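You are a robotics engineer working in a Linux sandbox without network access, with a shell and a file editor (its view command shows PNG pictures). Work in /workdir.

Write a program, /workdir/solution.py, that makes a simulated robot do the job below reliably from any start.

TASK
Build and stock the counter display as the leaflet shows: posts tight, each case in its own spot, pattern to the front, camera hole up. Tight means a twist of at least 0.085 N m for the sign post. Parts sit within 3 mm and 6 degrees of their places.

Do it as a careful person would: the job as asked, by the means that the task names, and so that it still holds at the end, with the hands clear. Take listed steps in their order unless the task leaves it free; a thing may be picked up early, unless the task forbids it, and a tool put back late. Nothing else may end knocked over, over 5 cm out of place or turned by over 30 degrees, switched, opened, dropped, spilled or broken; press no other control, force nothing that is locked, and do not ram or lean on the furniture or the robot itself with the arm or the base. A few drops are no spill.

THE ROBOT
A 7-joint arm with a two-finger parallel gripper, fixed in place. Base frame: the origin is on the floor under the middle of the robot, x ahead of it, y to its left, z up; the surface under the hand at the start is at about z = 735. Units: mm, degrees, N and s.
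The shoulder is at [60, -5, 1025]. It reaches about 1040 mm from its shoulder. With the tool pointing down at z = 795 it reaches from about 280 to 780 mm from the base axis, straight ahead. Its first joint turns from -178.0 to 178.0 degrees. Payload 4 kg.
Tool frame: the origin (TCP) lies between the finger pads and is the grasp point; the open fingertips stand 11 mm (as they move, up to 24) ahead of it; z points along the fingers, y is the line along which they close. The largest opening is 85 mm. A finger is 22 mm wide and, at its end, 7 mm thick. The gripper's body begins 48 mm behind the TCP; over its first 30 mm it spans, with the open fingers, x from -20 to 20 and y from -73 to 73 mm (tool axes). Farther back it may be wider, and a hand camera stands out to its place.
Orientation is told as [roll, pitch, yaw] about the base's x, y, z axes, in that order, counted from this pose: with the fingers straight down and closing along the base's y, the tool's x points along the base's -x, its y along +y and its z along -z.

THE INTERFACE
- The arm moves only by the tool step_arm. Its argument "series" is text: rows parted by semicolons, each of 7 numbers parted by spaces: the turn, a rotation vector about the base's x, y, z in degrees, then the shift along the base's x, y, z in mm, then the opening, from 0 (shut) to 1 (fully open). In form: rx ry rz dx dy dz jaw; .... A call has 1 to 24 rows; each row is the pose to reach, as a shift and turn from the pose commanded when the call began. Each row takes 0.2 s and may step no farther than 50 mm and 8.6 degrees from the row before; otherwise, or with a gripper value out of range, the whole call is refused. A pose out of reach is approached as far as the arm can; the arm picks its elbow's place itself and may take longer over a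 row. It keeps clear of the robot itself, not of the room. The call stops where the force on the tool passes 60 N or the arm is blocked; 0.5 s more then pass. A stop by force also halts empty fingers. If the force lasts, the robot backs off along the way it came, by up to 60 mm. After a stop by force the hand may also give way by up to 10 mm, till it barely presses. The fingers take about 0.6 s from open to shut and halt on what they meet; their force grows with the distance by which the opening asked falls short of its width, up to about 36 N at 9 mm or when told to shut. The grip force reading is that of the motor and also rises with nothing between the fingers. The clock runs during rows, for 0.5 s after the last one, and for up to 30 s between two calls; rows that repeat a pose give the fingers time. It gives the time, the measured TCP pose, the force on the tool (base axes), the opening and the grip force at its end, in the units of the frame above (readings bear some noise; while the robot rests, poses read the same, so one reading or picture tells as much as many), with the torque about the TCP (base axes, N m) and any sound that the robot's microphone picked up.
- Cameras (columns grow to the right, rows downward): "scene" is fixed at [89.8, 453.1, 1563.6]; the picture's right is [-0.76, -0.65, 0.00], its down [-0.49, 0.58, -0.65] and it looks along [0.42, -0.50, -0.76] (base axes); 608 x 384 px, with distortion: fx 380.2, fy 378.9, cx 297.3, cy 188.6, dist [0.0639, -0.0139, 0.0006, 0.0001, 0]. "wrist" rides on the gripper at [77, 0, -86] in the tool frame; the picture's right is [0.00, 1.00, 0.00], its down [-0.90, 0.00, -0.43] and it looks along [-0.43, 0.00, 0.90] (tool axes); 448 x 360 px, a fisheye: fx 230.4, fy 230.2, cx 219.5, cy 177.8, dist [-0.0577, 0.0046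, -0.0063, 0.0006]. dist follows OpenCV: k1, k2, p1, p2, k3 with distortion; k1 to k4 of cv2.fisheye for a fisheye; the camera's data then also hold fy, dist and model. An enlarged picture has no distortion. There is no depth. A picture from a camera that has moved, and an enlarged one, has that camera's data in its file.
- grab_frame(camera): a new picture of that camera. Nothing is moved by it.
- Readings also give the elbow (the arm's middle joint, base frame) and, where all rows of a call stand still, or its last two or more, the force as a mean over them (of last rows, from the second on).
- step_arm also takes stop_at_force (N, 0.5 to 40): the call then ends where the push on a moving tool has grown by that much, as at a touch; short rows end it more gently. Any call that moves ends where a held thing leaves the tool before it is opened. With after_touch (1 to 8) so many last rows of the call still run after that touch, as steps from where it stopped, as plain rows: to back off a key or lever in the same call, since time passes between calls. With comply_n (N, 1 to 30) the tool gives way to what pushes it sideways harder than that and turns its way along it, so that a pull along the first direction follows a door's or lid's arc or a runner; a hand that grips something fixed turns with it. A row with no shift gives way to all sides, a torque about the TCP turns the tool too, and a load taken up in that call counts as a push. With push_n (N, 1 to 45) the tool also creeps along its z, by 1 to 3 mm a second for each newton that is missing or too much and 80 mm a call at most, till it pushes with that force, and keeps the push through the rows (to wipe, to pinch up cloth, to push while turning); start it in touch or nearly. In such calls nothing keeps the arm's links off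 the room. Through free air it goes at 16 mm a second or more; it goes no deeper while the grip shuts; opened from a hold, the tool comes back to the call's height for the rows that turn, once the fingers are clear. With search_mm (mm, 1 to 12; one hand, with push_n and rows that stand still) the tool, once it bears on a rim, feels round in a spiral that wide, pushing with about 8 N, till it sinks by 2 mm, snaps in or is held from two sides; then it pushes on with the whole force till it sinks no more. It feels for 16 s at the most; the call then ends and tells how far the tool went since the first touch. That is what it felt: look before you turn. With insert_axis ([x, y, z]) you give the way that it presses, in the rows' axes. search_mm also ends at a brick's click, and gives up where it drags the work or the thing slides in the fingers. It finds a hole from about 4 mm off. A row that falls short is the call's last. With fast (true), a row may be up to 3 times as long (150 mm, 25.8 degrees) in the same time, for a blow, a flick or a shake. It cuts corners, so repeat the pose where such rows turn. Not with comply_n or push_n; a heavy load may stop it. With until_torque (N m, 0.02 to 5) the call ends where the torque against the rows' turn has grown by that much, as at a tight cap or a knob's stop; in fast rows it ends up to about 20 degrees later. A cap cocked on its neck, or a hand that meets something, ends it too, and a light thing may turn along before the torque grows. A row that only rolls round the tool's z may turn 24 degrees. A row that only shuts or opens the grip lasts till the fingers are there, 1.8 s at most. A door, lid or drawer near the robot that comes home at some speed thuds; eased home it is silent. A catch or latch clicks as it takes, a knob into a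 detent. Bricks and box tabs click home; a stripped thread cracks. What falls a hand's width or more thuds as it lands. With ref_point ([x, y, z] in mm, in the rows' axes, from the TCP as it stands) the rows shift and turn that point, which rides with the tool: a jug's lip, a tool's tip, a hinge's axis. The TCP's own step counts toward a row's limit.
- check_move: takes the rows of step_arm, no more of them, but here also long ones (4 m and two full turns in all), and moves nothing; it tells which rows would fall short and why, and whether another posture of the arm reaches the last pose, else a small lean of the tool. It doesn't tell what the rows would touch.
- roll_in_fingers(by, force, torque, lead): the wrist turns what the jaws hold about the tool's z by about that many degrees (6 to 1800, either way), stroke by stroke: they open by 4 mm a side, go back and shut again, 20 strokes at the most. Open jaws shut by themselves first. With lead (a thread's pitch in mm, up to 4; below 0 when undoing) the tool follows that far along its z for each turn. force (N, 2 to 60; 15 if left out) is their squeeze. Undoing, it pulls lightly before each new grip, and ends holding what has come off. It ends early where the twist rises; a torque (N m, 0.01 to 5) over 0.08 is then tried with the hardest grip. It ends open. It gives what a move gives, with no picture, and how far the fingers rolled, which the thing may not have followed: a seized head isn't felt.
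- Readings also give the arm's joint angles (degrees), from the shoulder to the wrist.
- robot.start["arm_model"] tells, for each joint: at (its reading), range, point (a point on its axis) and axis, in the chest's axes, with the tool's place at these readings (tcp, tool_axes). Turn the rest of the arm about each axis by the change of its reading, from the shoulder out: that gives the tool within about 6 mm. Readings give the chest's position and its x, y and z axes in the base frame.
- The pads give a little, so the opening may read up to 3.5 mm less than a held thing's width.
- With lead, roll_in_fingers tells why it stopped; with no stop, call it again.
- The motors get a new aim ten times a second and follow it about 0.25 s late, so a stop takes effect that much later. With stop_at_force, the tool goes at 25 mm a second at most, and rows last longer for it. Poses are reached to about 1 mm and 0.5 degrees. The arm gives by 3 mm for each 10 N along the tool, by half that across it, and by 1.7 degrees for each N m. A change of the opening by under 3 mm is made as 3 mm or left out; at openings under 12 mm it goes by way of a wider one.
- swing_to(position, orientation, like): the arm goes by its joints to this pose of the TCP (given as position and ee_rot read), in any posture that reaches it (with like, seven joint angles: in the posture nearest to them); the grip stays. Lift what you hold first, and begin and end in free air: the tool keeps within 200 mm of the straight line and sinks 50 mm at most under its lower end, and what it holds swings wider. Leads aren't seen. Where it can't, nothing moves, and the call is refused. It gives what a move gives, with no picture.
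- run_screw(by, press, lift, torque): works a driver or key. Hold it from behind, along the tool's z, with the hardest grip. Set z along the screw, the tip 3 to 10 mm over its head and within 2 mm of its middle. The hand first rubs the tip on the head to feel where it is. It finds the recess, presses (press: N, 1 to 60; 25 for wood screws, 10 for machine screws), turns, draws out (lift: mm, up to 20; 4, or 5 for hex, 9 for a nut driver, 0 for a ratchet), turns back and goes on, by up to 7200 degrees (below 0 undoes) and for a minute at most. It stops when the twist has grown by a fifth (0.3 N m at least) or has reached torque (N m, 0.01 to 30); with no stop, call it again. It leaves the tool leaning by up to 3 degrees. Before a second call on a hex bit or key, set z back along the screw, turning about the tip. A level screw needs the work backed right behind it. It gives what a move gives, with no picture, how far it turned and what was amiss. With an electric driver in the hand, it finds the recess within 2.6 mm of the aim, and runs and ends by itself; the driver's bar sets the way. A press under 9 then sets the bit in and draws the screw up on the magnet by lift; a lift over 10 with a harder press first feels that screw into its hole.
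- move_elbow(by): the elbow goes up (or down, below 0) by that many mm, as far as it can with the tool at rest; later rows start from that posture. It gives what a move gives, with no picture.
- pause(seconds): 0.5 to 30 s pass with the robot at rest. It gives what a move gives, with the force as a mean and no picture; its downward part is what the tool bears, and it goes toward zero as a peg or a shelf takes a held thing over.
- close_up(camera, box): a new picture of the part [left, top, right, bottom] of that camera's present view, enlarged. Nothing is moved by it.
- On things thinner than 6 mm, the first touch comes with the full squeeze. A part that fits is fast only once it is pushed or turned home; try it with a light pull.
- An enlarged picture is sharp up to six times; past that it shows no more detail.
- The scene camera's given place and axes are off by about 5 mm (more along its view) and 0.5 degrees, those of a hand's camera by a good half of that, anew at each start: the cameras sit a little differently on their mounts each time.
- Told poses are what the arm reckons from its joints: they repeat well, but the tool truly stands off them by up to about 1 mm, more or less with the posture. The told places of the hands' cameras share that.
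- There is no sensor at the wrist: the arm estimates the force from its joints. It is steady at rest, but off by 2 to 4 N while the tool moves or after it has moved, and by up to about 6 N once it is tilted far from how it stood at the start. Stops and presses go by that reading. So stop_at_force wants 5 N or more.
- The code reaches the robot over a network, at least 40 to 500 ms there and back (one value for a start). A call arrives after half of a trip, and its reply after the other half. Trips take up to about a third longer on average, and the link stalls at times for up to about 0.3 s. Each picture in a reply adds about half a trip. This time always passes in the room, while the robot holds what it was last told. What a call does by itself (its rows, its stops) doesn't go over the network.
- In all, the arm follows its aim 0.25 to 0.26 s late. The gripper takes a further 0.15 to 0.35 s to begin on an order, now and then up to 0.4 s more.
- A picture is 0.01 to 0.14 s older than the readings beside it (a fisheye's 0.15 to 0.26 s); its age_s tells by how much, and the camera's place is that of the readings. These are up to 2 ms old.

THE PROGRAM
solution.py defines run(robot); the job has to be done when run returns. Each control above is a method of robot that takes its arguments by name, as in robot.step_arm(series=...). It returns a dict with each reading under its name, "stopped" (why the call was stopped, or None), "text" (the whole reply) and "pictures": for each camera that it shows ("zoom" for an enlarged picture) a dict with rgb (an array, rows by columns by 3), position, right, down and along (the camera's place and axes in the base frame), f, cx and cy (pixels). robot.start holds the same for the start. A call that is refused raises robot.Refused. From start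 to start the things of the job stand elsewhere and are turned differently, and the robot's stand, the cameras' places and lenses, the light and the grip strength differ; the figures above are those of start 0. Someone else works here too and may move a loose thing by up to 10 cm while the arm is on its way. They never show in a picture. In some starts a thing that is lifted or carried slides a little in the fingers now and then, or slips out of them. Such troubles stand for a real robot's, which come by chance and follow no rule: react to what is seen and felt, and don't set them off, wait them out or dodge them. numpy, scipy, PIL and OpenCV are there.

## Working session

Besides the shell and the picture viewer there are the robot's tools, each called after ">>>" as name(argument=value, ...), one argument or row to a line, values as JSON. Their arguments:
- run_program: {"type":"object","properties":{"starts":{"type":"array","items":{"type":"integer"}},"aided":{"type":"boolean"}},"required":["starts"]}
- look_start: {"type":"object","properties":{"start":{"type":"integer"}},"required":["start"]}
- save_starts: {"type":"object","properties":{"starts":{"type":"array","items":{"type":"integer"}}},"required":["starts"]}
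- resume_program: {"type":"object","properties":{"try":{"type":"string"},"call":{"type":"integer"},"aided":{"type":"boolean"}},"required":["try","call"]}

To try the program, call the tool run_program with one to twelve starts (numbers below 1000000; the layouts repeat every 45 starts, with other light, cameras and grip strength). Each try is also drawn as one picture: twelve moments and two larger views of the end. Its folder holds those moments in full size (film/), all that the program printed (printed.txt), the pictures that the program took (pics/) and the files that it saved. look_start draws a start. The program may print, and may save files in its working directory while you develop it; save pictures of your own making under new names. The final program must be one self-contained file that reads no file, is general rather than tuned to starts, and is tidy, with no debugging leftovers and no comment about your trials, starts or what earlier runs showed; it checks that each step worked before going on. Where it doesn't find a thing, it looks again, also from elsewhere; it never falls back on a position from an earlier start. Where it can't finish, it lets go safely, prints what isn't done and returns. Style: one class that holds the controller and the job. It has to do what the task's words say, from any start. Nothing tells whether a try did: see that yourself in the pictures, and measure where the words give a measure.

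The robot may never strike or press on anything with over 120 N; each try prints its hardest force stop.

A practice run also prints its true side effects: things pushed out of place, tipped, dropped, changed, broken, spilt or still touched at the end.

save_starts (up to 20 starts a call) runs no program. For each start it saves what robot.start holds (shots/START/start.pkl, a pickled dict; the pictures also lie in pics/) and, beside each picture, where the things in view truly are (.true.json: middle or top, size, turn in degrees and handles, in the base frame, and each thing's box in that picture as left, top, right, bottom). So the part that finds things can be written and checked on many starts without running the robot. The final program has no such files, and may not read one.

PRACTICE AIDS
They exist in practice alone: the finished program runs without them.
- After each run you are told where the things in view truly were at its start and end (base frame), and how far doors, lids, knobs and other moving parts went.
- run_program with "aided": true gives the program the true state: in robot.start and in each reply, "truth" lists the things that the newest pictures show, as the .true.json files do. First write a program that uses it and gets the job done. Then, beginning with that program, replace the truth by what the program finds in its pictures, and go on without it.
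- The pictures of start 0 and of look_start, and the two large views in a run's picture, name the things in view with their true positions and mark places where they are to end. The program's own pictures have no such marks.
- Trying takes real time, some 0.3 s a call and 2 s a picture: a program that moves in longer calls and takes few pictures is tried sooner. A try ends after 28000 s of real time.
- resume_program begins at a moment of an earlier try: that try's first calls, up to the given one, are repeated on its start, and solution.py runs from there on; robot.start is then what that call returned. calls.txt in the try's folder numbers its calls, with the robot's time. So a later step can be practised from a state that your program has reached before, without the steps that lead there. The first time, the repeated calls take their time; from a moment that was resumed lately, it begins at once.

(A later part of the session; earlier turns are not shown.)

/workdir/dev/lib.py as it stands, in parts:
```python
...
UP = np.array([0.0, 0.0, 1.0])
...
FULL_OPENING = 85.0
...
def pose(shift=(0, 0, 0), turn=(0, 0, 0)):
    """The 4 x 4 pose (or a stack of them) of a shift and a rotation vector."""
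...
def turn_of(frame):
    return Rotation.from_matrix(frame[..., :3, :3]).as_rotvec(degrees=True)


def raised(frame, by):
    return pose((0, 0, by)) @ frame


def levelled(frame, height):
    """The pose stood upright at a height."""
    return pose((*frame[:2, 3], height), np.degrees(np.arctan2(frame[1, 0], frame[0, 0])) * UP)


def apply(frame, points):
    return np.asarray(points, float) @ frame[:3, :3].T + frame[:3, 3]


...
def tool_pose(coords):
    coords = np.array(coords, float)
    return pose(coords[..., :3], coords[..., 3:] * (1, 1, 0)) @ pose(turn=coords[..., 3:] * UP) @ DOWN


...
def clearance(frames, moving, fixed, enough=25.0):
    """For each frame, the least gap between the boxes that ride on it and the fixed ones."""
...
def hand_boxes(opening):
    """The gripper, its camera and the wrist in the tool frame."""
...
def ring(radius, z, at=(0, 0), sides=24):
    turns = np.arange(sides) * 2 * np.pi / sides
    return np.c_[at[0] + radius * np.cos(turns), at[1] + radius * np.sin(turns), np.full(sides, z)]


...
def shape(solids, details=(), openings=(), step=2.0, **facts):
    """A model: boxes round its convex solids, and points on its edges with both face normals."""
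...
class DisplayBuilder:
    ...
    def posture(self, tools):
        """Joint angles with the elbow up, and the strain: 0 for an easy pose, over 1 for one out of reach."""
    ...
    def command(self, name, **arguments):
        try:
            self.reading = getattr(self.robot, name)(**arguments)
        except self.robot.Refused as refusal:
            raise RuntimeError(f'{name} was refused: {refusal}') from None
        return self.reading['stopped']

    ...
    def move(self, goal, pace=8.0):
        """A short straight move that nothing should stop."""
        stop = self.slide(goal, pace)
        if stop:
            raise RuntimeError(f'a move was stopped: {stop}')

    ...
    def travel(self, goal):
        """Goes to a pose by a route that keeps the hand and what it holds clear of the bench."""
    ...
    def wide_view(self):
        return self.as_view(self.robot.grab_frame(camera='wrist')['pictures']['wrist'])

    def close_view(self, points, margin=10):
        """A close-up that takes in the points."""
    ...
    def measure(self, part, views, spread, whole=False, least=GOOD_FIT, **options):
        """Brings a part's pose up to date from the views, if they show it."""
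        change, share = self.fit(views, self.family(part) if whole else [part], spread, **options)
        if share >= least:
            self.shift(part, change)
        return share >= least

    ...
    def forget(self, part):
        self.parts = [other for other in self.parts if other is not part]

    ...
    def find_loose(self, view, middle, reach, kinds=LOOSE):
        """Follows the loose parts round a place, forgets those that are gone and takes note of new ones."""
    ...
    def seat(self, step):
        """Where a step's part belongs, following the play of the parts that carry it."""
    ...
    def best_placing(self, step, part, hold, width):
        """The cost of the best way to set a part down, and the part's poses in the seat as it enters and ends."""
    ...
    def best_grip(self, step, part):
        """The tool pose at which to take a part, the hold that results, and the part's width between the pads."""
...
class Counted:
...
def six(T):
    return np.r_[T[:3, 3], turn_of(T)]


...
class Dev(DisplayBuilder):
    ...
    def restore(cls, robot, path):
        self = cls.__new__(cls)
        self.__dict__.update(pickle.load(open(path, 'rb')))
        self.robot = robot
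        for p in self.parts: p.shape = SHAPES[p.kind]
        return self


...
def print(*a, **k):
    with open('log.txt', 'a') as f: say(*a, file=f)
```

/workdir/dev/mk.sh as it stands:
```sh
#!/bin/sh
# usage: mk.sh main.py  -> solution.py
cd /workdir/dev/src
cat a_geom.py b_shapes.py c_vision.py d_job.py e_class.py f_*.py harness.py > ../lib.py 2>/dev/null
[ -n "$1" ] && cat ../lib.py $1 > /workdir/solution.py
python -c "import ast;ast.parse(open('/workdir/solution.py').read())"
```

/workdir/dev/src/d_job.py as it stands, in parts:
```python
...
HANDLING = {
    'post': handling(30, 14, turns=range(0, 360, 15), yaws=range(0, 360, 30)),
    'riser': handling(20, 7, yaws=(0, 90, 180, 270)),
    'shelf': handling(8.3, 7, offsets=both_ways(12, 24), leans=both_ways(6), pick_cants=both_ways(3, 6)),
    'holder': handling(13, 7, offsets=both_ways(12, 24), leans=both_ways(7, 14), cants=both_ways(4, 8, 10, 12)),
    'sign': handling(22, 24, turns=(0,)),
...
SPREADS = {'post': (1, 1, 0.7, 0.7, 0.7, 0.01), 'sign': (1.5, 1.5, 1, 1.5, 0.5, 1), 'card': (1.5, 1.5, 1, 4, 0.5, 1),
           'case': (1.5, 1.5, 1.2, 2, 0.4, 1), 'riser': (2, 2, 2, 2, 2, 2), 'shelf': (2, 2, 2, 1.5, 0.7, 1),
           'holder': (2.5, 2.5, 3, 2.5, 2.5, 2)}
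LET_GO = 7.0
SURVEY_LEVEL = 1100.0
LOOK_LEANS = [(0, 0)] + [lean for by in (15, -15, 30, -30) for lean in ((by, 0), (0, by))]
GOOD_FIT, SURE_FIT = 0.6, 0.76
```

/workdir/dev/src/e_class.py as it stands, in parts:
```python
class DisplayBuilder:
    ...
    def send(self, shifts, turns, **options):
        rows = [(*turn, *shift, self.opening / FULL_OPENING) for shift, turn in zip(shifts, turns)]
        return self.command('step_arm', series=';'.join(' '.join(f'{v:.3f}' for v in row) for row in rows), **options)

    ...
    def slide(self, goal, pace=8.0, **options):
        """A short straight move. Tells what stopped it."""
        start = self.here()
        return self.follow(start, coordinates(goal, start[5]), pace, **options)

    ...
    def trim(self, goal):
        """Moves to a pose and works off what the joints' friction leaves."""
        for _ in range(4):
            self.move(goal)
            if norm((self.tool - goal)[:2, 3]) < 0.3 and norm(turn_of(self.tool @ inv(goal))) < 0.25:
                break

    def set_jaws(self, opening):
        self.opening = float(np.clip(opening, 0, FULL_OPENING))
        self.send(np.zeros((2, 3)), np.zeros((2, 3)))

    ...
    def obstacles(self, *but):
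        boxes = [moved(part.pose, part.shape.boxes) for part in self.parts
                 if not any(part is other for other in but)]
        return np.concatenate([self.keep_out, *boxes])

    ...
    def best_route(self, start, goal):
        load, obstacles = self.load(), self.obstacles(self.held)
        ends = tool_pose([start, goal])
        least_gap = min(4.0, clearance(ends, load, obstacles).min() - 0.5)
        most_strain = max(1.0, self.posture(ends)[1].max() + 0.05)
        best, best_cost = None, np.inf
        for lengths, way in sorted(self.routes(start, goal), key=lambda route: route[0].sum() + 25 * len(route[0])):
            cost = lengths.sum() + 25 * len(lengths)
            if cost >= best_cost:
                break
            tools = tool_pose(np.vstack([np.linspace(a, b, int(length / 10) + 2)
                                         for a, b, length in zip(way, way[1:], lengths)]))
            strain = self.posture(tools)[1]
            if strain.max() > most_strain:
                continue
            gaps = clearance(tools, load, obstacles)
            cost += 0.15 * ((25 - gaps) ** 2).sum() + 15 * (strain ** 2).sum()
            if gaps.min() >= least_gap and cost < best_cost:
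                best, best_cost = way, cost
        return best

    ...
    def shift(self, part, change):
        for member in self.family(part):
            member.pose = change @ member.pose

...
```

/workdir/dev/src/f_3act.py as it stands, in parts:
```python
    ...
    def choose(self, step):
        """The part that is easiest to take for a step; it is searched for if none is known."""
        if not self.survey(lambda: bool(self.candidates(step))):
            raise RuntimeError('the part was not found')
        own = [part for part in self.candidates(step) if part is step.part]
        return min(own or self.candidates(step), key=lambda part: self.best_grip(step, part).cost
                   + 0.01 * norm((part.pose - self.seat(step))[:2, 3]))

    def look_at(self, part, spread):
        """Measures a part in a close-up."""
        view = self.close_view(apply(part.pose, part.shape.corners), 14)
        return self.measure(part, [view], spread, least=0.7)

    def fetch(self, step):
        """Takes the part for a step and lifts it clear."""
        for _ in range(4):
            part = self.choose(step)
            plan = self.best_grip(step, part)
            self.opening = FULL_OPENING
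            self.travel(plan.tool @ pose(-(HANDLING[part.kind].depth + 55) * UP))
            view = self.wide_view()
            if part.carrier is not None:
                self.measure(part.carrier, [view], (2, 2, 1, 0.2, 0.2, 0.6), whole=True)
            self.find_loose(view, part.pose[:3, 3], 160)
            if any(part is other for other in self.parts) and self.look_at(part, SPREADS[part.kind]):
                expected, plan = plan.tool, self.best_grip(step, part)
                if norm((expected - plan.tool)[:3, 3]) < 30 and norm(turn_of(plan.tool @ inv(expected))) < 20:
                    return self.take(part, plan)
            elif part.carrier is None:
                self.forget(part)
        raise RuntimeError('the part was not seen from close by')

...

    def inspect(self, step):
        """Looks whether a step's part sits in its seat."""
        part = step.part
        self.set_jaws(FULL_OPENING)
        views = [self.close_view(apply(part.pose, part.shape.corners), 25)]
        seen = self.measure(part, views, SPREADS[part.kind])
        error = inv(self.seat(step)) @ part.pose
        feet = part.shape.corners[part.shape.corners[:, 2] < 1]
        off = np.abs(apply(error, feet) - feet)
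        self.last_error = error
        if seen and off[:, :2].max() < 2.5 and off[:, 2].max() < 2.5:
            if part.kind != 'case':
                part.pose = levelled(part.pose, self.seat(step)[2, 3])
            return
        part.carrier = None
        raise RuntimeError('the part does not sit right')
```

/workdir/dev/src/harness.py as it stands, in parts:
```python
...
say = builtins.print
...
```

```bash
cd /workdir/dev/src; cat harness.py main_post.py main_prep.py; ls /workdir/start0/pics /workdir/runs/012_start0 /workdir/runs/012_start0/*
```

```text
# ================================================================ development harness
import os, pickle, time, json, traceback
np.set_printoptions(precision=2, suppress=True, linewidth=200)


class Counted:
    def __init__(self, robot, n=0):
        self._r, self.n, self.start, self.Refused = robot, n, robot.start, robot.Refused
        self.truth = robot.start.get('truth')

    def __getattr__(self, name):
        def call(**k):
            self.n += 1
            try: r = getattr(self._r, name)(**k)
            except self.Refused as e:
                self.n -= 1; print('   refused', name, e, {a: b for a, b in k.items() if a != 'series'}); raise
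            if r.get('truth'): self.truth = r['truth']
            if r.get('stopped'): print('   [%d] %s stopped: %s' % (self.n, name, r['stopped']), r.get('position'), r.get('contact_force'))
            if 'sound' in r.get('text', ''): print('   [%d]' % self.n, [l for l in r['text'].split('\n') if 'sound' in l])
            return r
        return call


def six(T):
    return np.r_[T[:3, 3], turn_of(T)]


def overlay(self, view, members, change, name):
    im = cv2.resize(np.clip(view.image, 0, 255).astype(np.uint8)[:, :, ::-1], None, fx=2, fy=2, interpolation=cv2.INTER_CUBIC)
    P, T, _ = self.outline(view, members, change)
    if len(P) > 3:
        off, _, trust, gates = nearest_edges(view, P, T, 0.5)
        for u, ok in zip(project(view, P), (trust > 0) & (np.abs(off) < 0.8 * gates)):
            cv2.circle(im, tuple(int(round(((a + .5) * 2 - .5) * 16)) for a in u), 14, (0, 255, 0) if ok else (0, 0, 255), -1, cv2.LINE_AA, 4)
    os.makedirs('ov', exist_ok=True)
    cv2.imwrite('ov/' + name + '.jpg', im)


class Dev(DisplayBuilder):
    draw = True
    nfit = 0

    def fit(self, views, members, spread, frame=None, search=True):
        f = members[0].pose if frame is None else frame
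        change, share = super().fit(views, members, spread, frame, search)
        self.nfit += 1
        n = getattr(self.robot, 'n', 0)
        print('   [%d] fit#%d %s%s %.2f d=%s -> %s' % (n, self.nfit, members[0].kind, '+' * (len(members) > 1), share, six(inv(f) @ change @ f), six(change @ members[0].pose)))
        if self.draw:
            for k, v in enumerate(views): overlay(self, v, members, change, '%03d_%d_%s%d' % (n, self.nfit, members[0].kind, k))
        return change, share

    def take(self, part, plan):
        print('  take', part.kind, part.colour, 'hold', coordinates(plan.hold, 0), 'cost %.1f' % plan.cost, 'tool', coordinates(plan.tool, 0), 'j', self.posture(plan.tool))
        super().take(part, plan)
        print('  taken width', self.reading['grip_width'], 'force', self.reading['contact_force'], self.reading['joint angles'])

    def line_up(self, step):
        p = super().line_up(step)
        print('  lined up', step.kind, 'end', six(p.end), 'grip', coordinates(inv(self.grip), 0), self.reading['joint angles'])
        return p

    def save(self):
        d = {k: v for k, v in self.__dict__.items() if k != 'robot'}
        d['reading'] = {k: v for k, v in d['reading'].items() if k != 'pictures'}
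        os.makedirs('st', exist_ok=True)
        pickle.dump(d, open('st/%d.pkl' % self.robot.n, 'wb'))
        print('== saved at call', self.robot.n, 'clock', self.reading['clock'], 'real %.0f' % (time.time() - T0), flush=True)

    @classmethod
    def restore(cls, robot, path):
        self = cls.__new__(cls)
        self.__dict__.update(pickle.load(open(path, 'rb')))
        self.robot = robot
        for p in self.parts: p.shape = SHAPES[p.kind]
        return self


T0 = time.time()
import builtins
say = builtins.print


def print(*a, **k):
    with open('log.txt', 'a') as f: say(*a, file=f)
def run(robot):
    b = Dev.restore(Counted(robot, 58), '/workdir/runs/011_start0/st/58.pkl'); b.draw = True
    step = b.steps[0]
    seat, hold = b.seat(step), inv(b.grip)
    z0 = (seat @ hold)[2, 3]
    def show(tag): print(tag, '%.2f' % (b.tool[2, 3] - z0), b.tool[:2, 3], 'F', b.reading['contact_force'], 'T', b.reading['ft_torque'], 'j7', b.reading['joint angles'][6], 'w', b.reading['grip_width'], b.reading['clock'], b.reading['stopped'])
    b.slide(raised(b.tool, -13), 1.0, stop_at_force=5); show('down')
    for k in range(3):
        n = 6
        b.send(np.zeros((n, 3)), np.outer(np.arange(1, n + 1) * -15, UP), push_n=5, until_torque=0.15); show('turn')
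    b.look_at_hand(step)
    for k in range(6):
        b.command('roll_in_fingers', by=360, force=30, torque=0.13, lead=1.0); show('roll')
        print(b.reading['text'].split('chest axes')[0][:60], {k: v for k, v in b.reading.items() if k not in ('text', 'pictures', 'position', 'ee_rot', 'elbow', 'chest axes', 'chest position', 'joint angles', 'contact_force', 'ft_torque')})
        if k == 0: print(b.reading['text'])
    b.save()
def run(robot):
    b = Dev(Counted(robot)); b.draw = False
    b.start_up(); say('mount', six(b.mount_error), 'plinth', six(b.plinth.pose)); b.save()
    ok = b.survey(b.complete); b.save()
    P = inv(b.plinth.pose)
    say(ok, b.robot.n, ' '.join('%s%s(%d,%d,%d|%.2f)' % (p.kind[:3], (p.colour or ' ')[0] * (p.kind == 'case'), *(P @ p.pose)[:3, 3], p.share) for p in b.parts))
/workdir/runs/012_start0/calls.txt
/workdir/runs/012_start0/film.png
/workdir/runs/012_start0/log.txt
/workdir/runs/012_start0/printed.txt
/workdir/runs/012_start0/solution.py

/workdir/runs/012_start0:
calls.txt
film
film.png
log.txt
ov
pics
printed.txt
solution.py
st

/workdir/runs/012_start0/film:
00_77s.png
01_83s.png
02_98s.png
03_108s.png
04_115s.png
05_121s.png
06_138s.png
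07_171s.png
08_204s.png
09_237s.png
10_286s.png
11_286s.png

/workdir/runs/012_start0/ov:
064_103_post0.jpg
064_104_plinth0.jpg
064_104_plinth1.jpg

/workdir/runs/012_start0/pics:
085_zoom.json
085_zoom.png
086_wrist.json
086_wrist.png

/workdir/runs/012_start0/st:
70.pkl

/workdir/start0/pics:
000_scene.json
000_scene.png
000_wrist.json
000_wrist.png
```

View /workdir/start0/pics/000_scene.png

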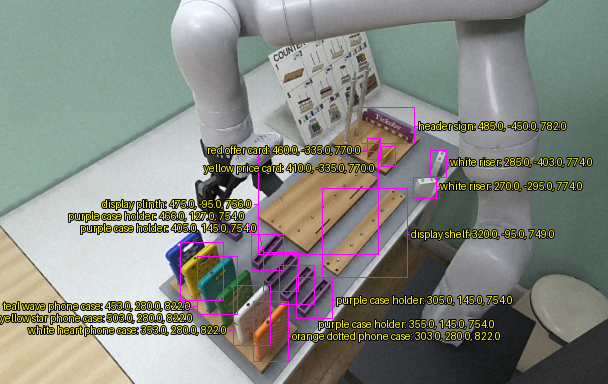

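View /workdir/tmp/a.png

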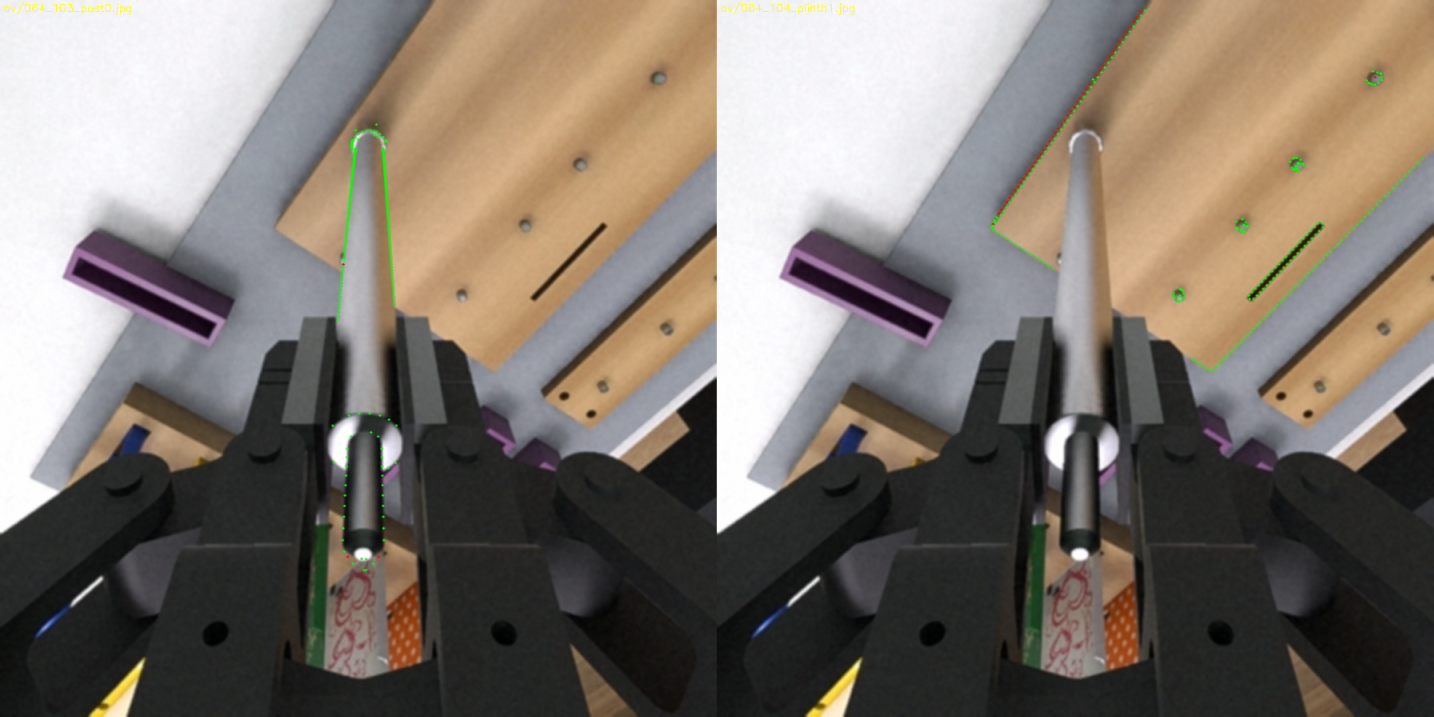

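```bash
cd /workdir/runs/012_start0; cat printed.txt | head -30; cat log.txt | cut -c1-330 | head -60; cat ../../tmp/mont.py
```

```text
   [59] step_arm stopped: stopped in row 14: the force on the tool changed by as much as was asked; the commanded pose now lies on the row's line, as far along as the tool got [546.8, -10.6, 991.4] [0.5, 0.7, 1.9]
down 5.55 [546.8 -10.6] F [0.5, 0.7, 1.9] T [-0.11, -0.38, -0.18] j7 135.8 w 14.0 130.6 stopped in row 14: the force on the tool changed by as much as was asked; the commanded pose now lies on the row's line, as far along as the tool got
   [60] step_arm stopped: stopped in row 2: the torque grew by the amount asked; the commanded pose is now the measured one [546.8, -10.7, 991.4] [0.5, -0.5, 2.4]
turn 5.55 [546.8 -10.7] F [0.5, -0.5, 2.4] T [0.07, -0.18, 0.11] j7 127.8 w 14.0 131.8 stopped in row 2: the torque grew by the amount asked; the commanded pose is now the measured one
turn 5.25 [546.8 -10.5] F [-2.0, -0.4, 3.9] T [-0.05, -0.16, -0.03] j7 45.5 w 14.0 134.9 None
turn 5.15 [546.7  -9.2] F [-0.8, 2.7, 3.8] T [-0.25, 0.04, -0.07] j7 -36.5 w 14.0 138.0 None
   [64] fit#103 post 0.99 d=[-0.19  0.21  0.34 -0.05  0.21 -0.01] -> [546.58 -10.19 762.64  -0.13   0.03 -83.59]
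   [64] fit#104 plinth 0.92 d=[-0.44  0.31 -0.17 -0.06  0.05  0.14] -> [475.28 -95.01 756.9   -0.01   0.09 -89.76]
roll 4.55 [546.2  -9.8] F [0.0, 0.7, 0.9] T [-0.25, -0.29, -0.17] j7 -40.4 w 21.7 171.1 None
clock: 171.1
position: [546.2, -9.8, 990.4]
ee_rot: [-0.1, - {'stopped': None, 'clock': 171.1, 'mean force': [0.01, 0.72, 0.83], 'grip_width': 21.7, 'grip_force': 0.1, 'fingers rolled': 360.0, 'strokes': 4}
clock: 171.1
position: [546.2, -9.8, 990.4]
ee_rot: [-0.1, -0.3, 126.6]
contact_force: [0.0, 0.7, 0.9]
mean force: [0.01, 0.72, 0.83]
ft_torque: [-0.25, -0.29, -0.17]
grip_width: 21.7
grip_force: 0.1
joint angles: [15.9, 27.9, 27.6, 82.7, -13.4, 72.8, -40.4]
elbow: [253.0, 49.0, 1395.0]
chest position: [0.2, 0.1, 1024.8]
chest axes: [[1.0, 0.0, 0.0], [0.0, 1.0, 0.0], [0.0, 0.0, 1.0]]
fingers rolled: 360.0
strokes: 4
roll 4.05 [546.2  -9.4] F [-0.4, -1.1, 1.2] T [-0.05, -0.27, -0.03] j7 -43.2 w 21.7 204.0 None
clock: 204.0
position: [546.2, -9.4, 989.9]
ee_rot: [-0.1, - {'stopped': None, 'clock': 204.0, 'mean force': [-0.44, -1.15, 1.23], 'grip_width': 21.7, 'grip_force': 0.1, 'fingers rolled': 360.0, 'strokes': 4}
roll 3.25 [546.5 -10.2] F [-0.6, -0.1, 1.2] T [0.06, -0.16, -0.14] j7 -43.3 w 21.7 236.7 None
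clock: 236.7
position: [546.5, -10.2, 989.1]
ee_rot: [-0.2,  {'stopped': None, 'clock': 236.7, 'mean force': [-0.65, -0.06, 1.27], 'grip_width': 21.7, 'grip_force': 0.2, 'fingers rolled': 360.0, 'strokes': 4}
   [68] roll_in_fingers stopped: the twist at the wrist rose to the torque asked for [547.3, -10.2, 989.0] [-1.5, -0.2, 1.2]
roll 3.15 [547.3 -10.2] F [-1.5, -0.2, 1.2] T [-0.15, -0.29, 0.1] j7 -33.0 w 21.7 262.4 the twist at the wrist rose to the torque asked for
clock: 262.4
position: [547.3, -10.2, 989.0]
ee_rot: [-0.2,  {'stopped': 'the twist at the wrist rose to the torque asked for', 'clock': 262.4, 'mean force': [-1.42, -0.22, 1.15], 'grip_width': 21.7, 'grip_force': 0.0, 'fingers rolled': 163.0, 'strokes': 4}
   [69] roll_in_fingers stopped: the twist at the wrist rose to the torque asked for [547.2, -10.2, 989.0] [-0.5, -0.6, 1.2]
roll 3.15 [547.2 -10.2] F [-0.5, -0.6, 1.2] T [-0.07, -0.13, -0.15] j7 -38.0 w 21.7 274.1 the twist at the wrist rose to the torque asked for
clock: 274.1
position: [547.2, -10.2, 989.0]
ee_rot: [-0.1,  {'stopped': 'the twist at the wrist rose to the torque asked for', 'clock': 274.1, 'mean force': [-0.46, -0.55, 1.27], 'grip_width': 21.7, 'grip_force': 0.1, 'fingers rolled': 2.0, 'strokes': 2}
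   [70] roll_in_fingers stopped: the twist at the wrist rose to the torque asked for [547.5, -10.7, 989.2] [-0.9, -0.1, 1.3]
roll 3.35 [547.5 -10.7] F [-0.9, -0.1, 1.3] T [-0.09, -0.33, -0.14] j7 -40.5 w 21.7 285.8 the twist at the wrist rose to the torque asked for
clock: 285.8
position: [547.5, -10.7, 989.2]
ee_rot: [-0.1,  {'stopped': 'the twist at the wrist rose to the torque asked for', 'clock': 285.8, 'mean force': [-0.73, -0.1, 1.16], 'grip_width': 21.7, 'grip_force': 0.1, 'fingers rolled': 2.0, 'strokes': 2}
== saved at call 70 clock 285.8 real 65
import sys,cv2,numpy as np
def mont(files,out,cols=3,scale=1.0):
    ims=[cv2.imread(f) for f in files]
    h=max(i.shape[0] for i in ims);w=max(i.shape[1] for i in ims)
    rows=(len(ims)+cols-1)//cols
    M=np.zeros((rows*h,cols*w,3),np.uint8)
    for k,i in enumerate(ims):
        i=i.copy()
        cv2.putText(i,files[k][-32:],(4,14),0,0.45,(0,255,255),1)
        M[k//cols*h:k//cols*h+i.shape[0],k%cols*w:k%cols*w+i.shape[1]]=i
    if scale!=1: M=cv2.resize(M,None,fx=scale,fy=scale,interpolation=cv2.INTER_AREA if scale<1 else cv2.INTER_CUBIC)
    cv2.imwrite(out,M)
if __name__=='__main__':
    mont(sys.argv[4:],sys.argv[1],int(sys.argv[2]),float(sys.argv[3]))
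```

```bash
cd /workdir/dev/src; cat > main_post2.py <<'EOF'
def run(robot):
    b = Dev.restore(Counted(robot, 70), '/workdir/runs/012_start0/st/70.pkl'); b.draw = True
    step = b.steps[0]
    def show(tag): print(tag, b.reading['position'], 'T', b.reading['ft_torque'], 'j7', b.reading['joint angles'][6], 'w', b.reading['grip_width'], b.reading['clock'], b.reading['stopped'], b.reading.get('fingers rolled'), b.reading.get('strokes'))
    part = b.held; b.held = None; part.pose = b.seat(step); part.carrier = b.plinth; step.part = part
    home = b.tool
    b.opening = 40
    b.move(raised(b.tool, 70), 8)
    b.opening = 85
    foot = part.pose[:3, 3]
    views = []
    for yaw, lean in ((180, (0, 0)), (90, (0, 0))):
        tool = tool_pose((0, 0, 0, *lean, yaw))
        sight = pose(turn=(0, -25, 0))[:3, 2] * 230
        tool[:3, 3] = foot - tool[:3, :3] @ (b.mount[:3, 3] + sight * 0) + np.r_[0, 0, 0]
    for lean, yaw in (((0, -45), 180), ((0, -35), 150)):
        tool = tool_pose((0, 0, 0, *lean, yaw))
        tool[:3, 3] = foot + 15 * UP - tool[:3, :3] @ (b.mount[:3, 3] + pose(turn=(0, -10, 0))[:3, 2] * 230)
        print(tool[:3, 3], b.posture(tool))
        try:
            b.travel(tool)
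        except RuntimeError as e:
            print(e); continue
        v = b.close_view(foot + np.vstack([ring(25, 0), ring(25, 30)]), 5)
        w = b.wide_view()
        b.measure(b.plinth, [w], (1.5, 1.5, 0.8, 0.1, 0.1, 0.5), whole=True)
        b.measure(part, [v], (1, 1, 3, .01, .01, .01))
        print('post on plinth', six(inv(b.plinth.pose) @ part.pose))
    b.travel(raised(home, 70))
    b.opening = 30
    b.move(home, 5)
    for by, tq in ((-40, 0.06), (-40, 0.085), (-40, 0.1), (-40, 0.12), (-40, 0.15), (360, 0.13), (360, 0.16), (360, 0.2), (360, 0.25), (360, 0.3), (360, 0.4), (360, 0.6)):
        b.command('roll_in_fingers', by=by, force=30, torque=tq, lead=1.0 if by > 0 else -1.0); show('roll %d %.3f' % (by, tq))
        print([l for l in b.reading['text'].split('\n')[13:]])
EOF
../mk.sh main_post2.py
```

```text
(no output)
```

>>> resume_program(
  try="012_start0",
  call=70,
)

```text
start 0: the program ran to its end; ended at 595 s after 35 calls; force stops 0; side effects: show post0 is still touched; picture: runs/013_start0/film.png
truly, at the start (base frame, mm): display plinth middle [475.0, -95.0, 756.0], turned -90.0 degrees; white riser middle [285.0, -403.0, 774.0], turned -167.0 degrees; white riser middle [270.0, -295.0, 774.0], turned -40.0 degrees; display shelf middle [320.0, -95.0, 749.0], turned -90.0 degrees; header sign middle [485.0, -450.0, 782.0], turned 0.0 degrees; yellow price card middle [410.0, -335.0, 770.0], turned -90.0 degrees; red offer card middle [460.0, -335.0, 770.0], turned -90.0 degrees; purple case holder middle [305.0, 145.0, 754.0], turned -90.0 degrees; teal wave phone case middle [453.0, 280.0, 822.0], turned -90.0 degrees; purple case holder middle [355.0, 145.0, 754.0], turned -90.0 degrees; orange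 dotted phone case middle [303.0, 280.0, 822.0], turned -90.0 degrees; purple case holder middle [405.0, 145.0, 754.0], turned -90.0 degrees; yellow star phone case middle [503.0, 280.0, 822.0], turned -90.0 degrees; purple case holder middle [466.0, 127.0, 754.0], turned 95.0 degrees; white heart phone case middle [353.0, 280.0, 822.0], turned -90.0 degrees; purple case holder middle [707.0, -73.0, 748.0], turned 80.0 degrees
truly, at the end (base frame, mm): display plinth middle [510.0, -103.0, 756.0], turned -95.0 degrees; white riser middle [285.0, -403.0, 774.0], turned -167.0 degrees; white riser middle [270.0, -295.0, 774.0], turned -40.0 degrees; display shelf middle [320.0, -95.0, 749.0], turned -90.0 degrees; header sign middle [485.0, -450.0, 782.0], turned 0.0 degrees; yellow price card middle [410.0, -335.0, 770.0], turned -90.0 degrees; red offer card middle [460.0, -335.0, 770.0], turned -90.0 degrees; purple case holder middle [305.0, 145.0, 754.0], turned -90.0 degrees; teal wave phone case middle [453.0, 280.0, 822.0], turned -90.0 degrees; purple case holder middle [355.0, 145.0, 754.0], turned -90.0 degrees; orange dotted phone case middle [303.0, 280.0, 822.0], turned -90.0 degrees; purple case holder middle [405.0, 145.0, 754.0], turned -90.0 degrees; yellow star phone case middle [503.0, 280.0, 822.0], turned -90.0 degrees; purple case holder middle [466.0, 127.0, 754.0], turned 95.0 degrees; white heart phone case middle [353.0, 280.0, 822.0], turned -90.0 degrees; purple case holder middle [707.0, -73.0, 748.0], turned 80.0 degrees
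```

```bash
cd /workdir/runs/013_start0; cat log.txt | cut -c1-330 | head -60; ls ov pics; python ../../tmp/mont.py ../../tmp/a.png 2 0.6 ov/*post*
```

```text
[420.72  -9.82 844.97] (array([  -4.01,   38.42,    0.  ,  163.91,    0.  ,   67.29, -178.35]), np.float64(5.533281882068055))
   [77] fit#105 plinth+ 0.93 d=[-0.37  0.85  0.17 -0.11 -0.14 -0.17] -> [476.13 -94.63 757.07  -0.2    0.07 -89.93]
   [77] fit#106 post 0.94 d=[ 0.18 -0.24 -0.88 -0.   -0.    0.  ] -> [546.79  -9.73 755.85  -0.2    0.07 -89.93]
post on plinth [-84.82  70.76  -0.88  -0.    -0.     0.  ]
[439.32   8.62 868.41] (array([  2.41,  17.28,   0.  , 148.57,   0.  ,  20.87, 151.66]), np.float64(1.7022076335276153))
   [88] fit#107 plinth+ 0.94 d=[0.87 0.24 0.47 0.05 0.04 0.06] -> [476.38 -95.51 757.54  -0.13   0.06 -89.87]
   [88] fit#108 post 0.95 d=[-1.2  -0.14 -0.72 -0.    0.   -0.  ] -> [546.8   -9.34 755.72  -0.13   0.06 -89.87]
post on plinth [-86.02  70.62  -1.6   -0.     0.     0.  ]
   [94] roll_in_fingers stopped: the twist at the wrist rose to the torque asked for [547.2, -10.2, 989.7] [-0.3, -1.0, 0.9]
roll -40 0.060 [547.2, -10.2, 989.7] T [0.02, -0.18, -0.02] j7 -45.7 w 21.7 380.9 the twist at the wrist rose to the torque asked for 0.0 2
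['strokes: 2', 'stopped: the twist at the wrist rose to the torque asked for']
   [95] roll_in_fingers stopped: the twist at the wrist rose to the torque asked for [547.2, -10.2, 989.8] [-0.4, -0.4, 1.0]
roll -40 0.085 [547.2, -10.2, 989.8] T [-0.18, -0.2, -0.05] j7 -45.3 w 21.7 393.0 the twist at the wrist rose to the torque asked for 0.0 2
['strokes: 2', 'stopped: the twist at the wrist rose to the torque asked for']
   [96] roll_in_fingers stopped: the twist at the wrist rose to the torque asked for [547.2, -10.2, 989.8] [-0.8, 0.3, 0.3]
roll -40 0.100 [547.2, -10.2, 989.8] T [-0.16, -0.48, -0.08] j7 -44.8 w 21.7 404.8 the twist at the wrist rose to the torque asked for 0.0 2
['strokes: 2', 'stopped: the twist at the wrist rose to the torque asked for']
roll -40 0.120 [547.3, -9.9, 990.3] T [-0.1, -0.12, 0.07] j7 -8.4 w 21.7 419.0 None -40.0 2
['strokes: 2']
roll -40 0.150 [547.3, -9.8, 990.3] T [0.01, -0.13, -0.28] j7 28.2 w 21.7 425.2 None -40.0 1
['strokes: 1']
   [99] roll_in_fingers stopped: the twist at the wrist rose to the torque asked for [547.2, -10.0, 990.3] [-0.5, -0.5, 1.1]
roll 360 0.130 [547.2, -10.0, 990.3] T [0.03, -0.11, -0.19] j7 -47.1 w 21.7 439.9 the twist at the wrist rose to the torque asked for 73.0 3
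['strokes: 3', 'stopped: the twist at the wrist rose to the torque asked for']
   [100] roll_in_fingers stopped: the twist at the wrist rose to the torque asked for [547.0, -9.9, 990.3] [0.4, 1.1, 0.2]
roll 360 0.160 [547.0, -9.9, 990.3] T [-0.22, -0.15, -0.15] j7 -59.6 w 22.0 452.0 the twist at the wrist rose to the torque asked for 2.0 2
['strokes: 2', 'stopped: the twist at the wrist rose to the torque asked for']
   [101] roll_in_fingers stopped: the twist at the wrist rose to the torque asked for [546.8, -10.6, 990.1] [-0.6, -0.1, 0.4]
roll 360 0.200 [546.8, -10.6, 990.1] T [-0.05, -0.22, -0.23] j7 -75.6 w 22.0 464.5 the twist at the wrist rose to the torque asked for 2.0 2
['strokes: 2', 'stopped: the twist at the wrist rose to the torque asked for']
   [102] roll_in_fingers stopped: the twist at the wrist rose to the torque asked for [554.4, -9.3, 990.5] [-0.9, -0.6, 1.0]
roll 360 0.250 [554.4, -9.3, 990.5] T [-0.09, -0.26, -0.02] j7 -68.7 w 22.0 509.5 the twist at the wrist rose to the torque asked for 133.0 6
['strokes: 6', 'stopped: the twist at the wrist rose to the torque asked for']
   [103] roll_in_fingers stopped: it turns too hard, or the strokes slip, at about 0.27 N m [561.9, -14.1, 991.3] [-0.1, -1.0, 1.3]
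roll 360 0.300 [561.9, -14.1, 991.3] T [0.13, -0.2, -0.22] j7 -38.4 w 21.7 540.8 it turns too hard, or the strokes slip, at about 0.27 N m 126.0 4
['strokes: 4', 'stopped: it turns too hard, or the strokes slip, at about 0.27 N m']
   [104] roll_in_fingers stopped: the grip shut on nothing [571.7, -17.8, 995.5] [-1.0, 0.0, 0.8]
roll 360 0.400 [571.7, -17.8, 995.5] T [-0.11, -0.19, -0.18] j7 -13.9 w 0.0 580.9 the grip shut on nothing 188.0 3
['strokes: 3', 'stopped: the grip shut on nothing']
   [105] roll_in_fingers stopped: the grip shut on nothing [571.8, -17.3, 992.3] [-1.2, -0.9, 2.3]
roll 360 0.600 [571.8, -17.3, 992.3] T [0.0, -0.25, -0.18] j7 -19.5 w 0.0 595.2 the grip shut on nothing 1.0 1
['strokes: 1', 'stopped: the grip shut on nothing']
ov:
077_105_plinth0.jpg
077_106_post0.jpg
088_107_plinth0.jpg
088_108_post0.jpg

pics:
105_zoom.json
105_zoom.png
106_wrist.json
106_wrist.png
118_zoom.json
118_zoom.png
119_wrist.json
119_wrist.png
```

View /workdir/tmp/a.png

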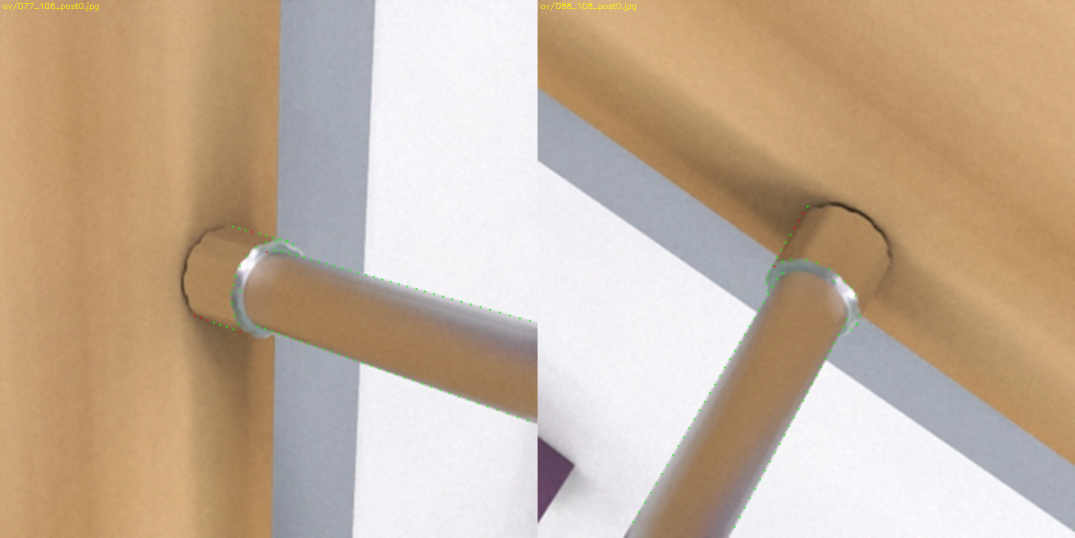

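```bash
cd /workdir/dev/src; rm f_find.py; python - <<'EOF'
import re
s=open('f_3act.py').read()
i=s.index('    def fetch(self, step):')
s=s[:i]+'''    def clear_above(self, tool, least=0.0):
        """The pose raised by at least so much, and farther if the wide open hand needs it."""
        tools = pose(np.outer(np.arange(least, 330, 10), UP)) @ tool
        return tools[np.argmax(clearance(tools, hand_boxes(FULL_OPENING), self.obstacles()) > 8)]

    def fetch(self, step):
        """Takes the part for a step and lifts it clear."""
        for _ in range(4):
            part = self.choose(step)
            plan = self.best_grip(step, part)
            self.travel(self.clear_above(plan.tool @ pose(-(HANDLING[part.kind].depth + 55) * UP)))
            view = self.wide_view()
            if part.carrier is not None:
                self.measure(part.carrier, [view], (2, 2, 1, 0.2, 0.2, 0.6), whole=True)
            self.find_loose(view, part.pose[:3, 3], 160)
            if any(part is other for other in self.parts) and self.look_at(part, SPREADS[part.kind]):
                expected, plan = plan.tool, self.best_grip(step, part)
                if norm((expected - plan.tool)[:3, 3]) < 30 and norm(turn_of(plan.tool @ inv(expected))) < 20:
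                    return self.take(part, plan)
            elif part.carrier is None:
                self.forget(part)
        raise RuntimeError('the part was not seen from close by')

    def take(self, part, plan):
        rule = HANDLING[part.kind]
        self.set_jaws(plan.width + 13)
        above = raised(plan.tool, rule.depth + 6)
        self.move(raised(above, max(0.0, (self.tool - above)[2, 3] - 30)))
        self.trim(above)
        if self.slide(plan.tool, 3.0, stop_at_force=8):
            raise RuntimeError('the fingers met something')
        self.trim(plan.tool)
        self.set_jaws(plan.width - rule.squeeze)
        if not plan.width - 4.5 < self.reading['grip_width'] < plan.width + 3:
            raise RuntimeError('the fingers did not close on the part')
        self.held, self.width, part.carrier = part, plan.width, None
        self.grip = inv(plan.hold)
        self.move(raised(self.tool, 30), 3.0)

    def look_at_hand(self, step):
        """Measures the display and, in the same pictures, how the part sits in the fingers."""
        part = self.held
        part.pose = self.tool @ self.grip
        near = np.vstack([apply(part.pose, part.shape.corners), apply(self.seat(step), ring(35, 0))])
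        views = [self.close_view(near), self.wide_view()]
        if not self.measure(part, views[:1], (2.0, 0.6, 1.5, 0.7, 2.0, 0.7), frame=self.tool):
            raise RuntimeError('the part was not seen in the hand')
        self.grip = inv(self.tool) @ part.pose
        self.look_at_display(views[::-1], step)

    def look_at_display(self, views, step):
        if not self.measure(self.plinth, views, (1.5, 1.5, 0.8, 0.1, 0.1, 0.5), whole=True):
            raise RuntimeError('the plinth was not seen')
        self.shift(self.plinth, levelled(self.plinth.pose, self.plinth.pose[2, 3]) @ inv(self.plinth.pose))
        for on in step.on:
            if on.kind != 'post':
                self.measure(on.part, views, (0.4, 0.4, 0.01, 0.01, 0.01, 0.5), search=False)

    def line_up(self, step):
        """Brings the held part to just above its seat."""
        placing = self.best_placing(step, self.held, inv(self.grip), self.width)[1]
        self.travel(raised(self.seat(step) @ placing.enter @ inv(self.grip), 12))
        for _ in range(4):
            self.look_at_hand(step)
            goal = self.seat(step) @ placing.enter
            off = np.abs(apply(self.held.pose, self.held.shape.corners) - apply(goal, self.held.shape.corners))
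            self.trim(raised(goal @ inv(self.grip), 5))
            if off[:, :2].max() < 2.5:
                return placing
        raise RuntimeError('the part would not line up')

    def set_down(self, step):
        """Lowers the held part into its seat and lets go."""
        placing = self.line_up(step)
        seat, hold = self.seat(step), inv(self.grip)
        self.trim(raised(seat @ placing.enter @ hold, 1))
        end = seat @ placing.end @ hold
        if step.kind == 'post':
            self.screw(end)
        elif self.slide(end, 1.2, stop_at_force=7) and (self.tool - end)[2, 3] > 2:
            self.move(raised(self.tool, HANDLING[step.kind].entry))
            raise RuntimeError('the part did not go in')
        part = step.part = self.held
        self.let_go()
        part.pose, part.carrier = seat, self.plinth
        self.withdraw()

    def screw(self, end):
        """Lowers the held post over its stud, starts the thread and turns the post until it is tight."""
        self.slide(end, 1.0, stop_at_force=5)
        if (self.tool - end)[2, 3] > THREAD + 3:
            self.move(raised(self.tool, 12))
            raise RuntimeError('the post did not go over its stud')
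        self.send(np.zeros((12, 3)), np.outer(np.arange(1, 13) * -15, UP), push_n=5)
        self.opening = self.width + 8
        for _ in range(8):
            stop = self.command('roll_in_fingers', by=720, force=30, torque=TIGHT, lead=PITCH)
            if stop and 'torque asked' in stop and self.reading['fingers rolled'] < 15:
                return
        raise RuntimeError('the post did not get tight')

    def let_go(self):
        self.held.pose = self.tool @ self.grip
        self.set_jaws(self.width + LET_GO)
        self.held = None

    def withdraw(self):
        """Rises until the hand is free, and opens it wide."""
        self.move(raised(self.tool, 22), 3.0)
        self.move(self.clear_above(self.tool, 25))
        self.set_jaws(FULL_OPENING)

    def inspect(self, step):
        """Looks whether a step's part sits in its seat."""
        part = step.part
        views = [self.close_view(apply(part.pose, part.shape.corners), 25)]
        seen = self.measure(part, views, SPREADS[part.kind])
        feet = part.shape.corners[part.shape.corners[:, 2] < 1]
        off = np.abs(apply(inv(self.seat(step)) @ part.pose, feet) - feet)
        if seen and off.max() < 2.5:
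            if part.kind != 'case':
                part.pose = levelled(part.pose, self.seat(step)[2, 3])
            return
        part.carrier = None
        raise RuntimeError('the part does not sit right')
'''
open('f_3act.py','w').write(s)
s=open('d_job.py').read()
s=s.replace("LET_GO = 7.0\n","LET_GO = 7.0\nTHREAD, PITCH, TIGHT = 6.0, 1.25, 0.13\n")
open('d_job.py','w').write(s)
s=open('e_class.py').read()
s=s.replace("""        least_gap = min(4.0, clearance(ends, load, obstacles).min() - 0.5)
""","""        least_gap = min(4.0, *np.maximum(clearance(ends, load, obstacles) - 0.5, (-np.inf, -2.0)))
""")
open('e_class.py','w').write(s)
s=open('harness.py').read()
s=s.replace("    def save(self):","""    def inspect(self, step):
        try: super().inspect(step)
        finally: print('  inspected', step.kind, six(inv(self.seat(step)) @ step.part.pose), 'on plinth', six(inv(self.plinth.pose) @ step.part.pose))

    def let_go(self):
        print('  let go at', six(inv(self.plinth.pose) @ self.tool @ self.grip), 'F', self.reading['contact_force'])
        super().let_go()

    def save(self):""")
open('harness.py','w').write(s)
EOF
cat > main_steps.py <<'EOF'
def run(robot):
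    b = Dev.restore(Counted(robot, CALL), '/workdir/runs/%s/st/%d.pkl' % (TRY, CALL)); b.draw = True
    for k, step in enumerate(b.steps):
        if step.part is not None and step.part.carrier is not None: continue
        if k >= UPTO: break
        print('=== step', k, step.kind, step.colour)
        try:
            if b.held is None: b.fetch(step)
            b.set_down(step)
            b.inspect(step)
        except Exception as e:
            say('step', k, step.kind, 'failed at call', b.robot.n, repr(e)); print(traceback.format_exc()); b.save(); return
        b.save(); say('step', k, 'ok', b.robot.n)
EOF
cat > ../go.sh <<'EOF'
#!/bin/sh
# usage: go.sh try call upto [main]
cd /workdir/dev/src
(echo "TRY, CALL, UPTO = '$1', $2, $3"; cat ${4:-main_steps.py}) > /tmp/main_cur.py
../mk.sh /tmp/main_cur.py
EOF
chmod +x ../go.sh; ../go.sh 010_start0 31 20
```

```text
(no output)
```

>>> resume_program(
  try="010_start0",
  call=31,
)

```text
start 0: the program ran to its end; ended at 128 s after 27 calls; force stops 0; side effects: show post0 is still touched; picture: runs/014_start0/film.png
truly, at the start (base frame, mm): display plinth middle [475.0, -95.0, 756.0], turned -90.0 degrees; white riser middle [285.0, -403.0, 774.0], turned -167.0 degrees; white riser middle [270.0, -295.0, 774.0], turned -40.0 degrees; display shelf middle [320.0, -95.0, 749.0], turned -90.0 degrees; header sign middle [485.0, -450.0, 782.0], turned 0.0 degrees; yellow price card middle [410.0, -335.0, 770.0], turned -90.0 degrees; red offer card middle [460.0, -335.0, 770.0], turned -90.0 degrees; purple case holder middle [305.0, 145.0, 754.0], turned -90.0 degrees; teal wave phone case middle [453.0, 280.0, 822.0], turned -90.0 degrees; purple case holder middle [355.0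, 145.0, 754.0], turned -90.0 degrees; orange dotted phone case middle [303.0, 280.0, 822.0], turned -90.0 degrees; purple case holder middle [405.0, 145.0, 754.0], turned -90.0 degrees; yellow star phone case middle [503.0, 280.0, 822.0], turned -90.0 degrees; purple case holder middle [466.0, 127.0, 754.0], turned 95.0 degrees; white heart phone case middle [353.0, 280.0, 822.0], turned -90.0 degrees; purple case holder middle [707.0, -73.0, 748.0], turned 80.0 degrees
truly, at the end (base frame, mm): display plinth middle [475.0, -95.0, 756.0], turned -90.0 degrees; white riser middle [285.0, -403.0, 774.0], turned -167.0 degrees; white riser middle [270.0, -295.0, 774.0], turned -40.0 degrees; display shelf middle [320.0, -95.0, 749.0], turned -90.0 degrees; header sign middle [485.0, -450.0, 782.0], turned 0.0 degrees; yellow price card middle [410.0, -335.0, 770.0], turned -90.0 degrees; red offer card middle [460.0, -335.0, 770.0], turned -90.0 degrees; purple case holder middle [305.0, 145.0, 754.0], turned -90.0 degrees; teal wave phone case middle [453.0, 280.0, 822.0], turned -90.0 degrees; purple case holder middle [355.0, 145.0, 754.0], turned -90.0 degrees; orange dotted phone case middle [303.0, 280.0, 822.0], turned -90.0 degrees; purple case holder middle [405.0, 145.0, 754.0], turned -90.0 degrees; yellow star phone case middle [503.0, 280.0, 822.0], turned -90.0 degrees; purple case holder middle [466.0, 127.0, 754.0], turned 95.0 degrees; white heart phone case middle [353.0, 280.0, 822.0], turned -90.0 degrees; purple case holder middle [707.0, -73.0, 748.0], turned 80.0 degrees
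step 0 post failed at call 58 RuntimeError('the post did not go over its stud')
```

```bash
cd /workdir/runs/014_start0; cat log.txt | cut -c1-250 | head -60; ls ov; tail -12 calls.txt | cut -c1-250
```

```text
=== step 0 post None
   [33] fit#99 tray+ 0.88 d=[ 0.88 -0.57 -2.61  0.15  0.02 -0.01] -> [ 486.22 -390.53  754.47    0.13   -0.11  -89.92]
   [34] fit#100 post 0.92 d=[ 0.1  -0.71  0.38 -0.01 -0.17 -0.  ] -> [ 545.41 -310.55  755.03   -0.     -0.23  -89.92]
  take post None hold [   0.      0.    227.49    0.     -0.   -150.  ] cost 0.6 tool [ 544.82 -309.95  982.52   -0.15   -0.15  120.07] j (array([-32.59,  39.13,   0.  ,  61.74,   0.  ,  78.92, -27.35]), np.float64(0.0))
  taken width 14.0 force [0.3, 0.1, 0.9] [-28.1, 38.6, 9.9, 57.5, -6.1, 84.3, -23.1]
   [52] fit#101 post 0.83 d=[ 0.1   0.49  0.23  0.14 -0.85 -0.01] -> [548.04 -12.67 783.12  -1.07   0.31 104.91]
   [52] fit#102 plinth 0.93 d=[0.34 0.12 0.89 0.01 0.04 0.05] -> [475.22 -95.4  757.96   0.04   0.02 -89.87]
  lined up post end [   0.     0.     0.4   -0.    -0.  -165. ] grip [  -0.33    0.37  227.71    0.3    -0.81 -150.01] [-2.3, 26.4, -0.7, 79.8, -0.4, 74.3, 136.6]
   [57] step_arm stopped: stopped in row 10: the force on the tool changed by as much as was asked; the commanded pose now lies on the row's line, as far along as the tool got [545.1, -11.0, 995.9] [-0.8, 0.1, 0.2]
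Traceback (most recent call last):
  File "solution.py", line 1213, in run
    b.set_down(step)
    ~~~~~~~~~~^^^^^^
  File "solution.py", line 1062, in set_down
    self.screw(end)
    ~~~~~~~~~~^^^^^
  File "solution.py", line 1076, in screw
    raise RuntimeError('the post did not go over its stud')
RuntimeError: the post did not go over its stud

== saved at call 58 clock 127.7 real 16
033_99_tray0.jpg
034_100_post0.jpg
052_101_post0.jpg
052_102_plinth0.jpg
052_102_plinth1.jpg
47 104.6 s step_arm
48 109.7 s step_arm
49 114.9 s step_arm
50 117.2 s move_elbow
51 117.4 s close_up
52 117.8 s grab_frame
53 119.4 s step_arm
54 120.7 s step_arm
55 122.0 s step_arm
56 123.4 s step_arm
57 126.2 s step_arm
58 127.7 s step_arm
```

```bash
cd /workdir/runs/014_start0; python ../../tmp/mont.py ../../tmp/a.png 2 0.75 ov/052_101_post0.jpg ov/052_102_plinth1.jpg; grep -n "post\|plinth" ../011_start0/log.txt | cut -c1-200 | head -20
```

```text
2:   [34] fit#100 post 0.92 d=[ 0.35 -0.95  0.37 -0.04 -0.2   0.  ] -> [ 545.35 -310.39  755.76    0.01   -0.18  -89.9 ]
3:  take post None hold [   0.      0.    227.49    0.     -0.   -150.  ] cost 0.6 tool [ 544.87 -309.95  983.24   -0.11   -0.12  120.1 ] j (array([-32.59,  39.15,   0.  ,  61.57,   0.  ,  79.12, -27.
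6:   [50] fit#101 post 0.87 d=[ 0.91 -0.01  0.54  0.03 -0.01  0.  ] -> [546.62  -9.48 782.57  -0.27  -0.16 105.2 ]
7:   [50] fit#102 plinth 0.94 d=[ 0.39 -0.14  0.68  0.02  0.04  0.02] -> [474.96 -95.45 757.75   0.04   0.02 -89.9 ]
8:  lined up post end [   0.     0.     0.4   -0.    -0.  -165. ] grip [  -0.78   -0.47  228.03   -0.02   -0.03 -150.  ] [-2.6, 26.4, -1.7, 79.9, 0.6, 74.0, 136.3]
19:   [68] fit#103 post 0.83 d=[-0.54  0.46 -0.02  0.2   0.19  0.01] -> [546.27  -9.99 763.8    0.09   0.02 104.89]
20:   [68] fit#104 plinth 0.95 d=[ 0.04  0.06  0.71  0.01 -0.01 -0.01] -> [475.02 -95.49 757.79   0.    -0.01 -89.91]
```

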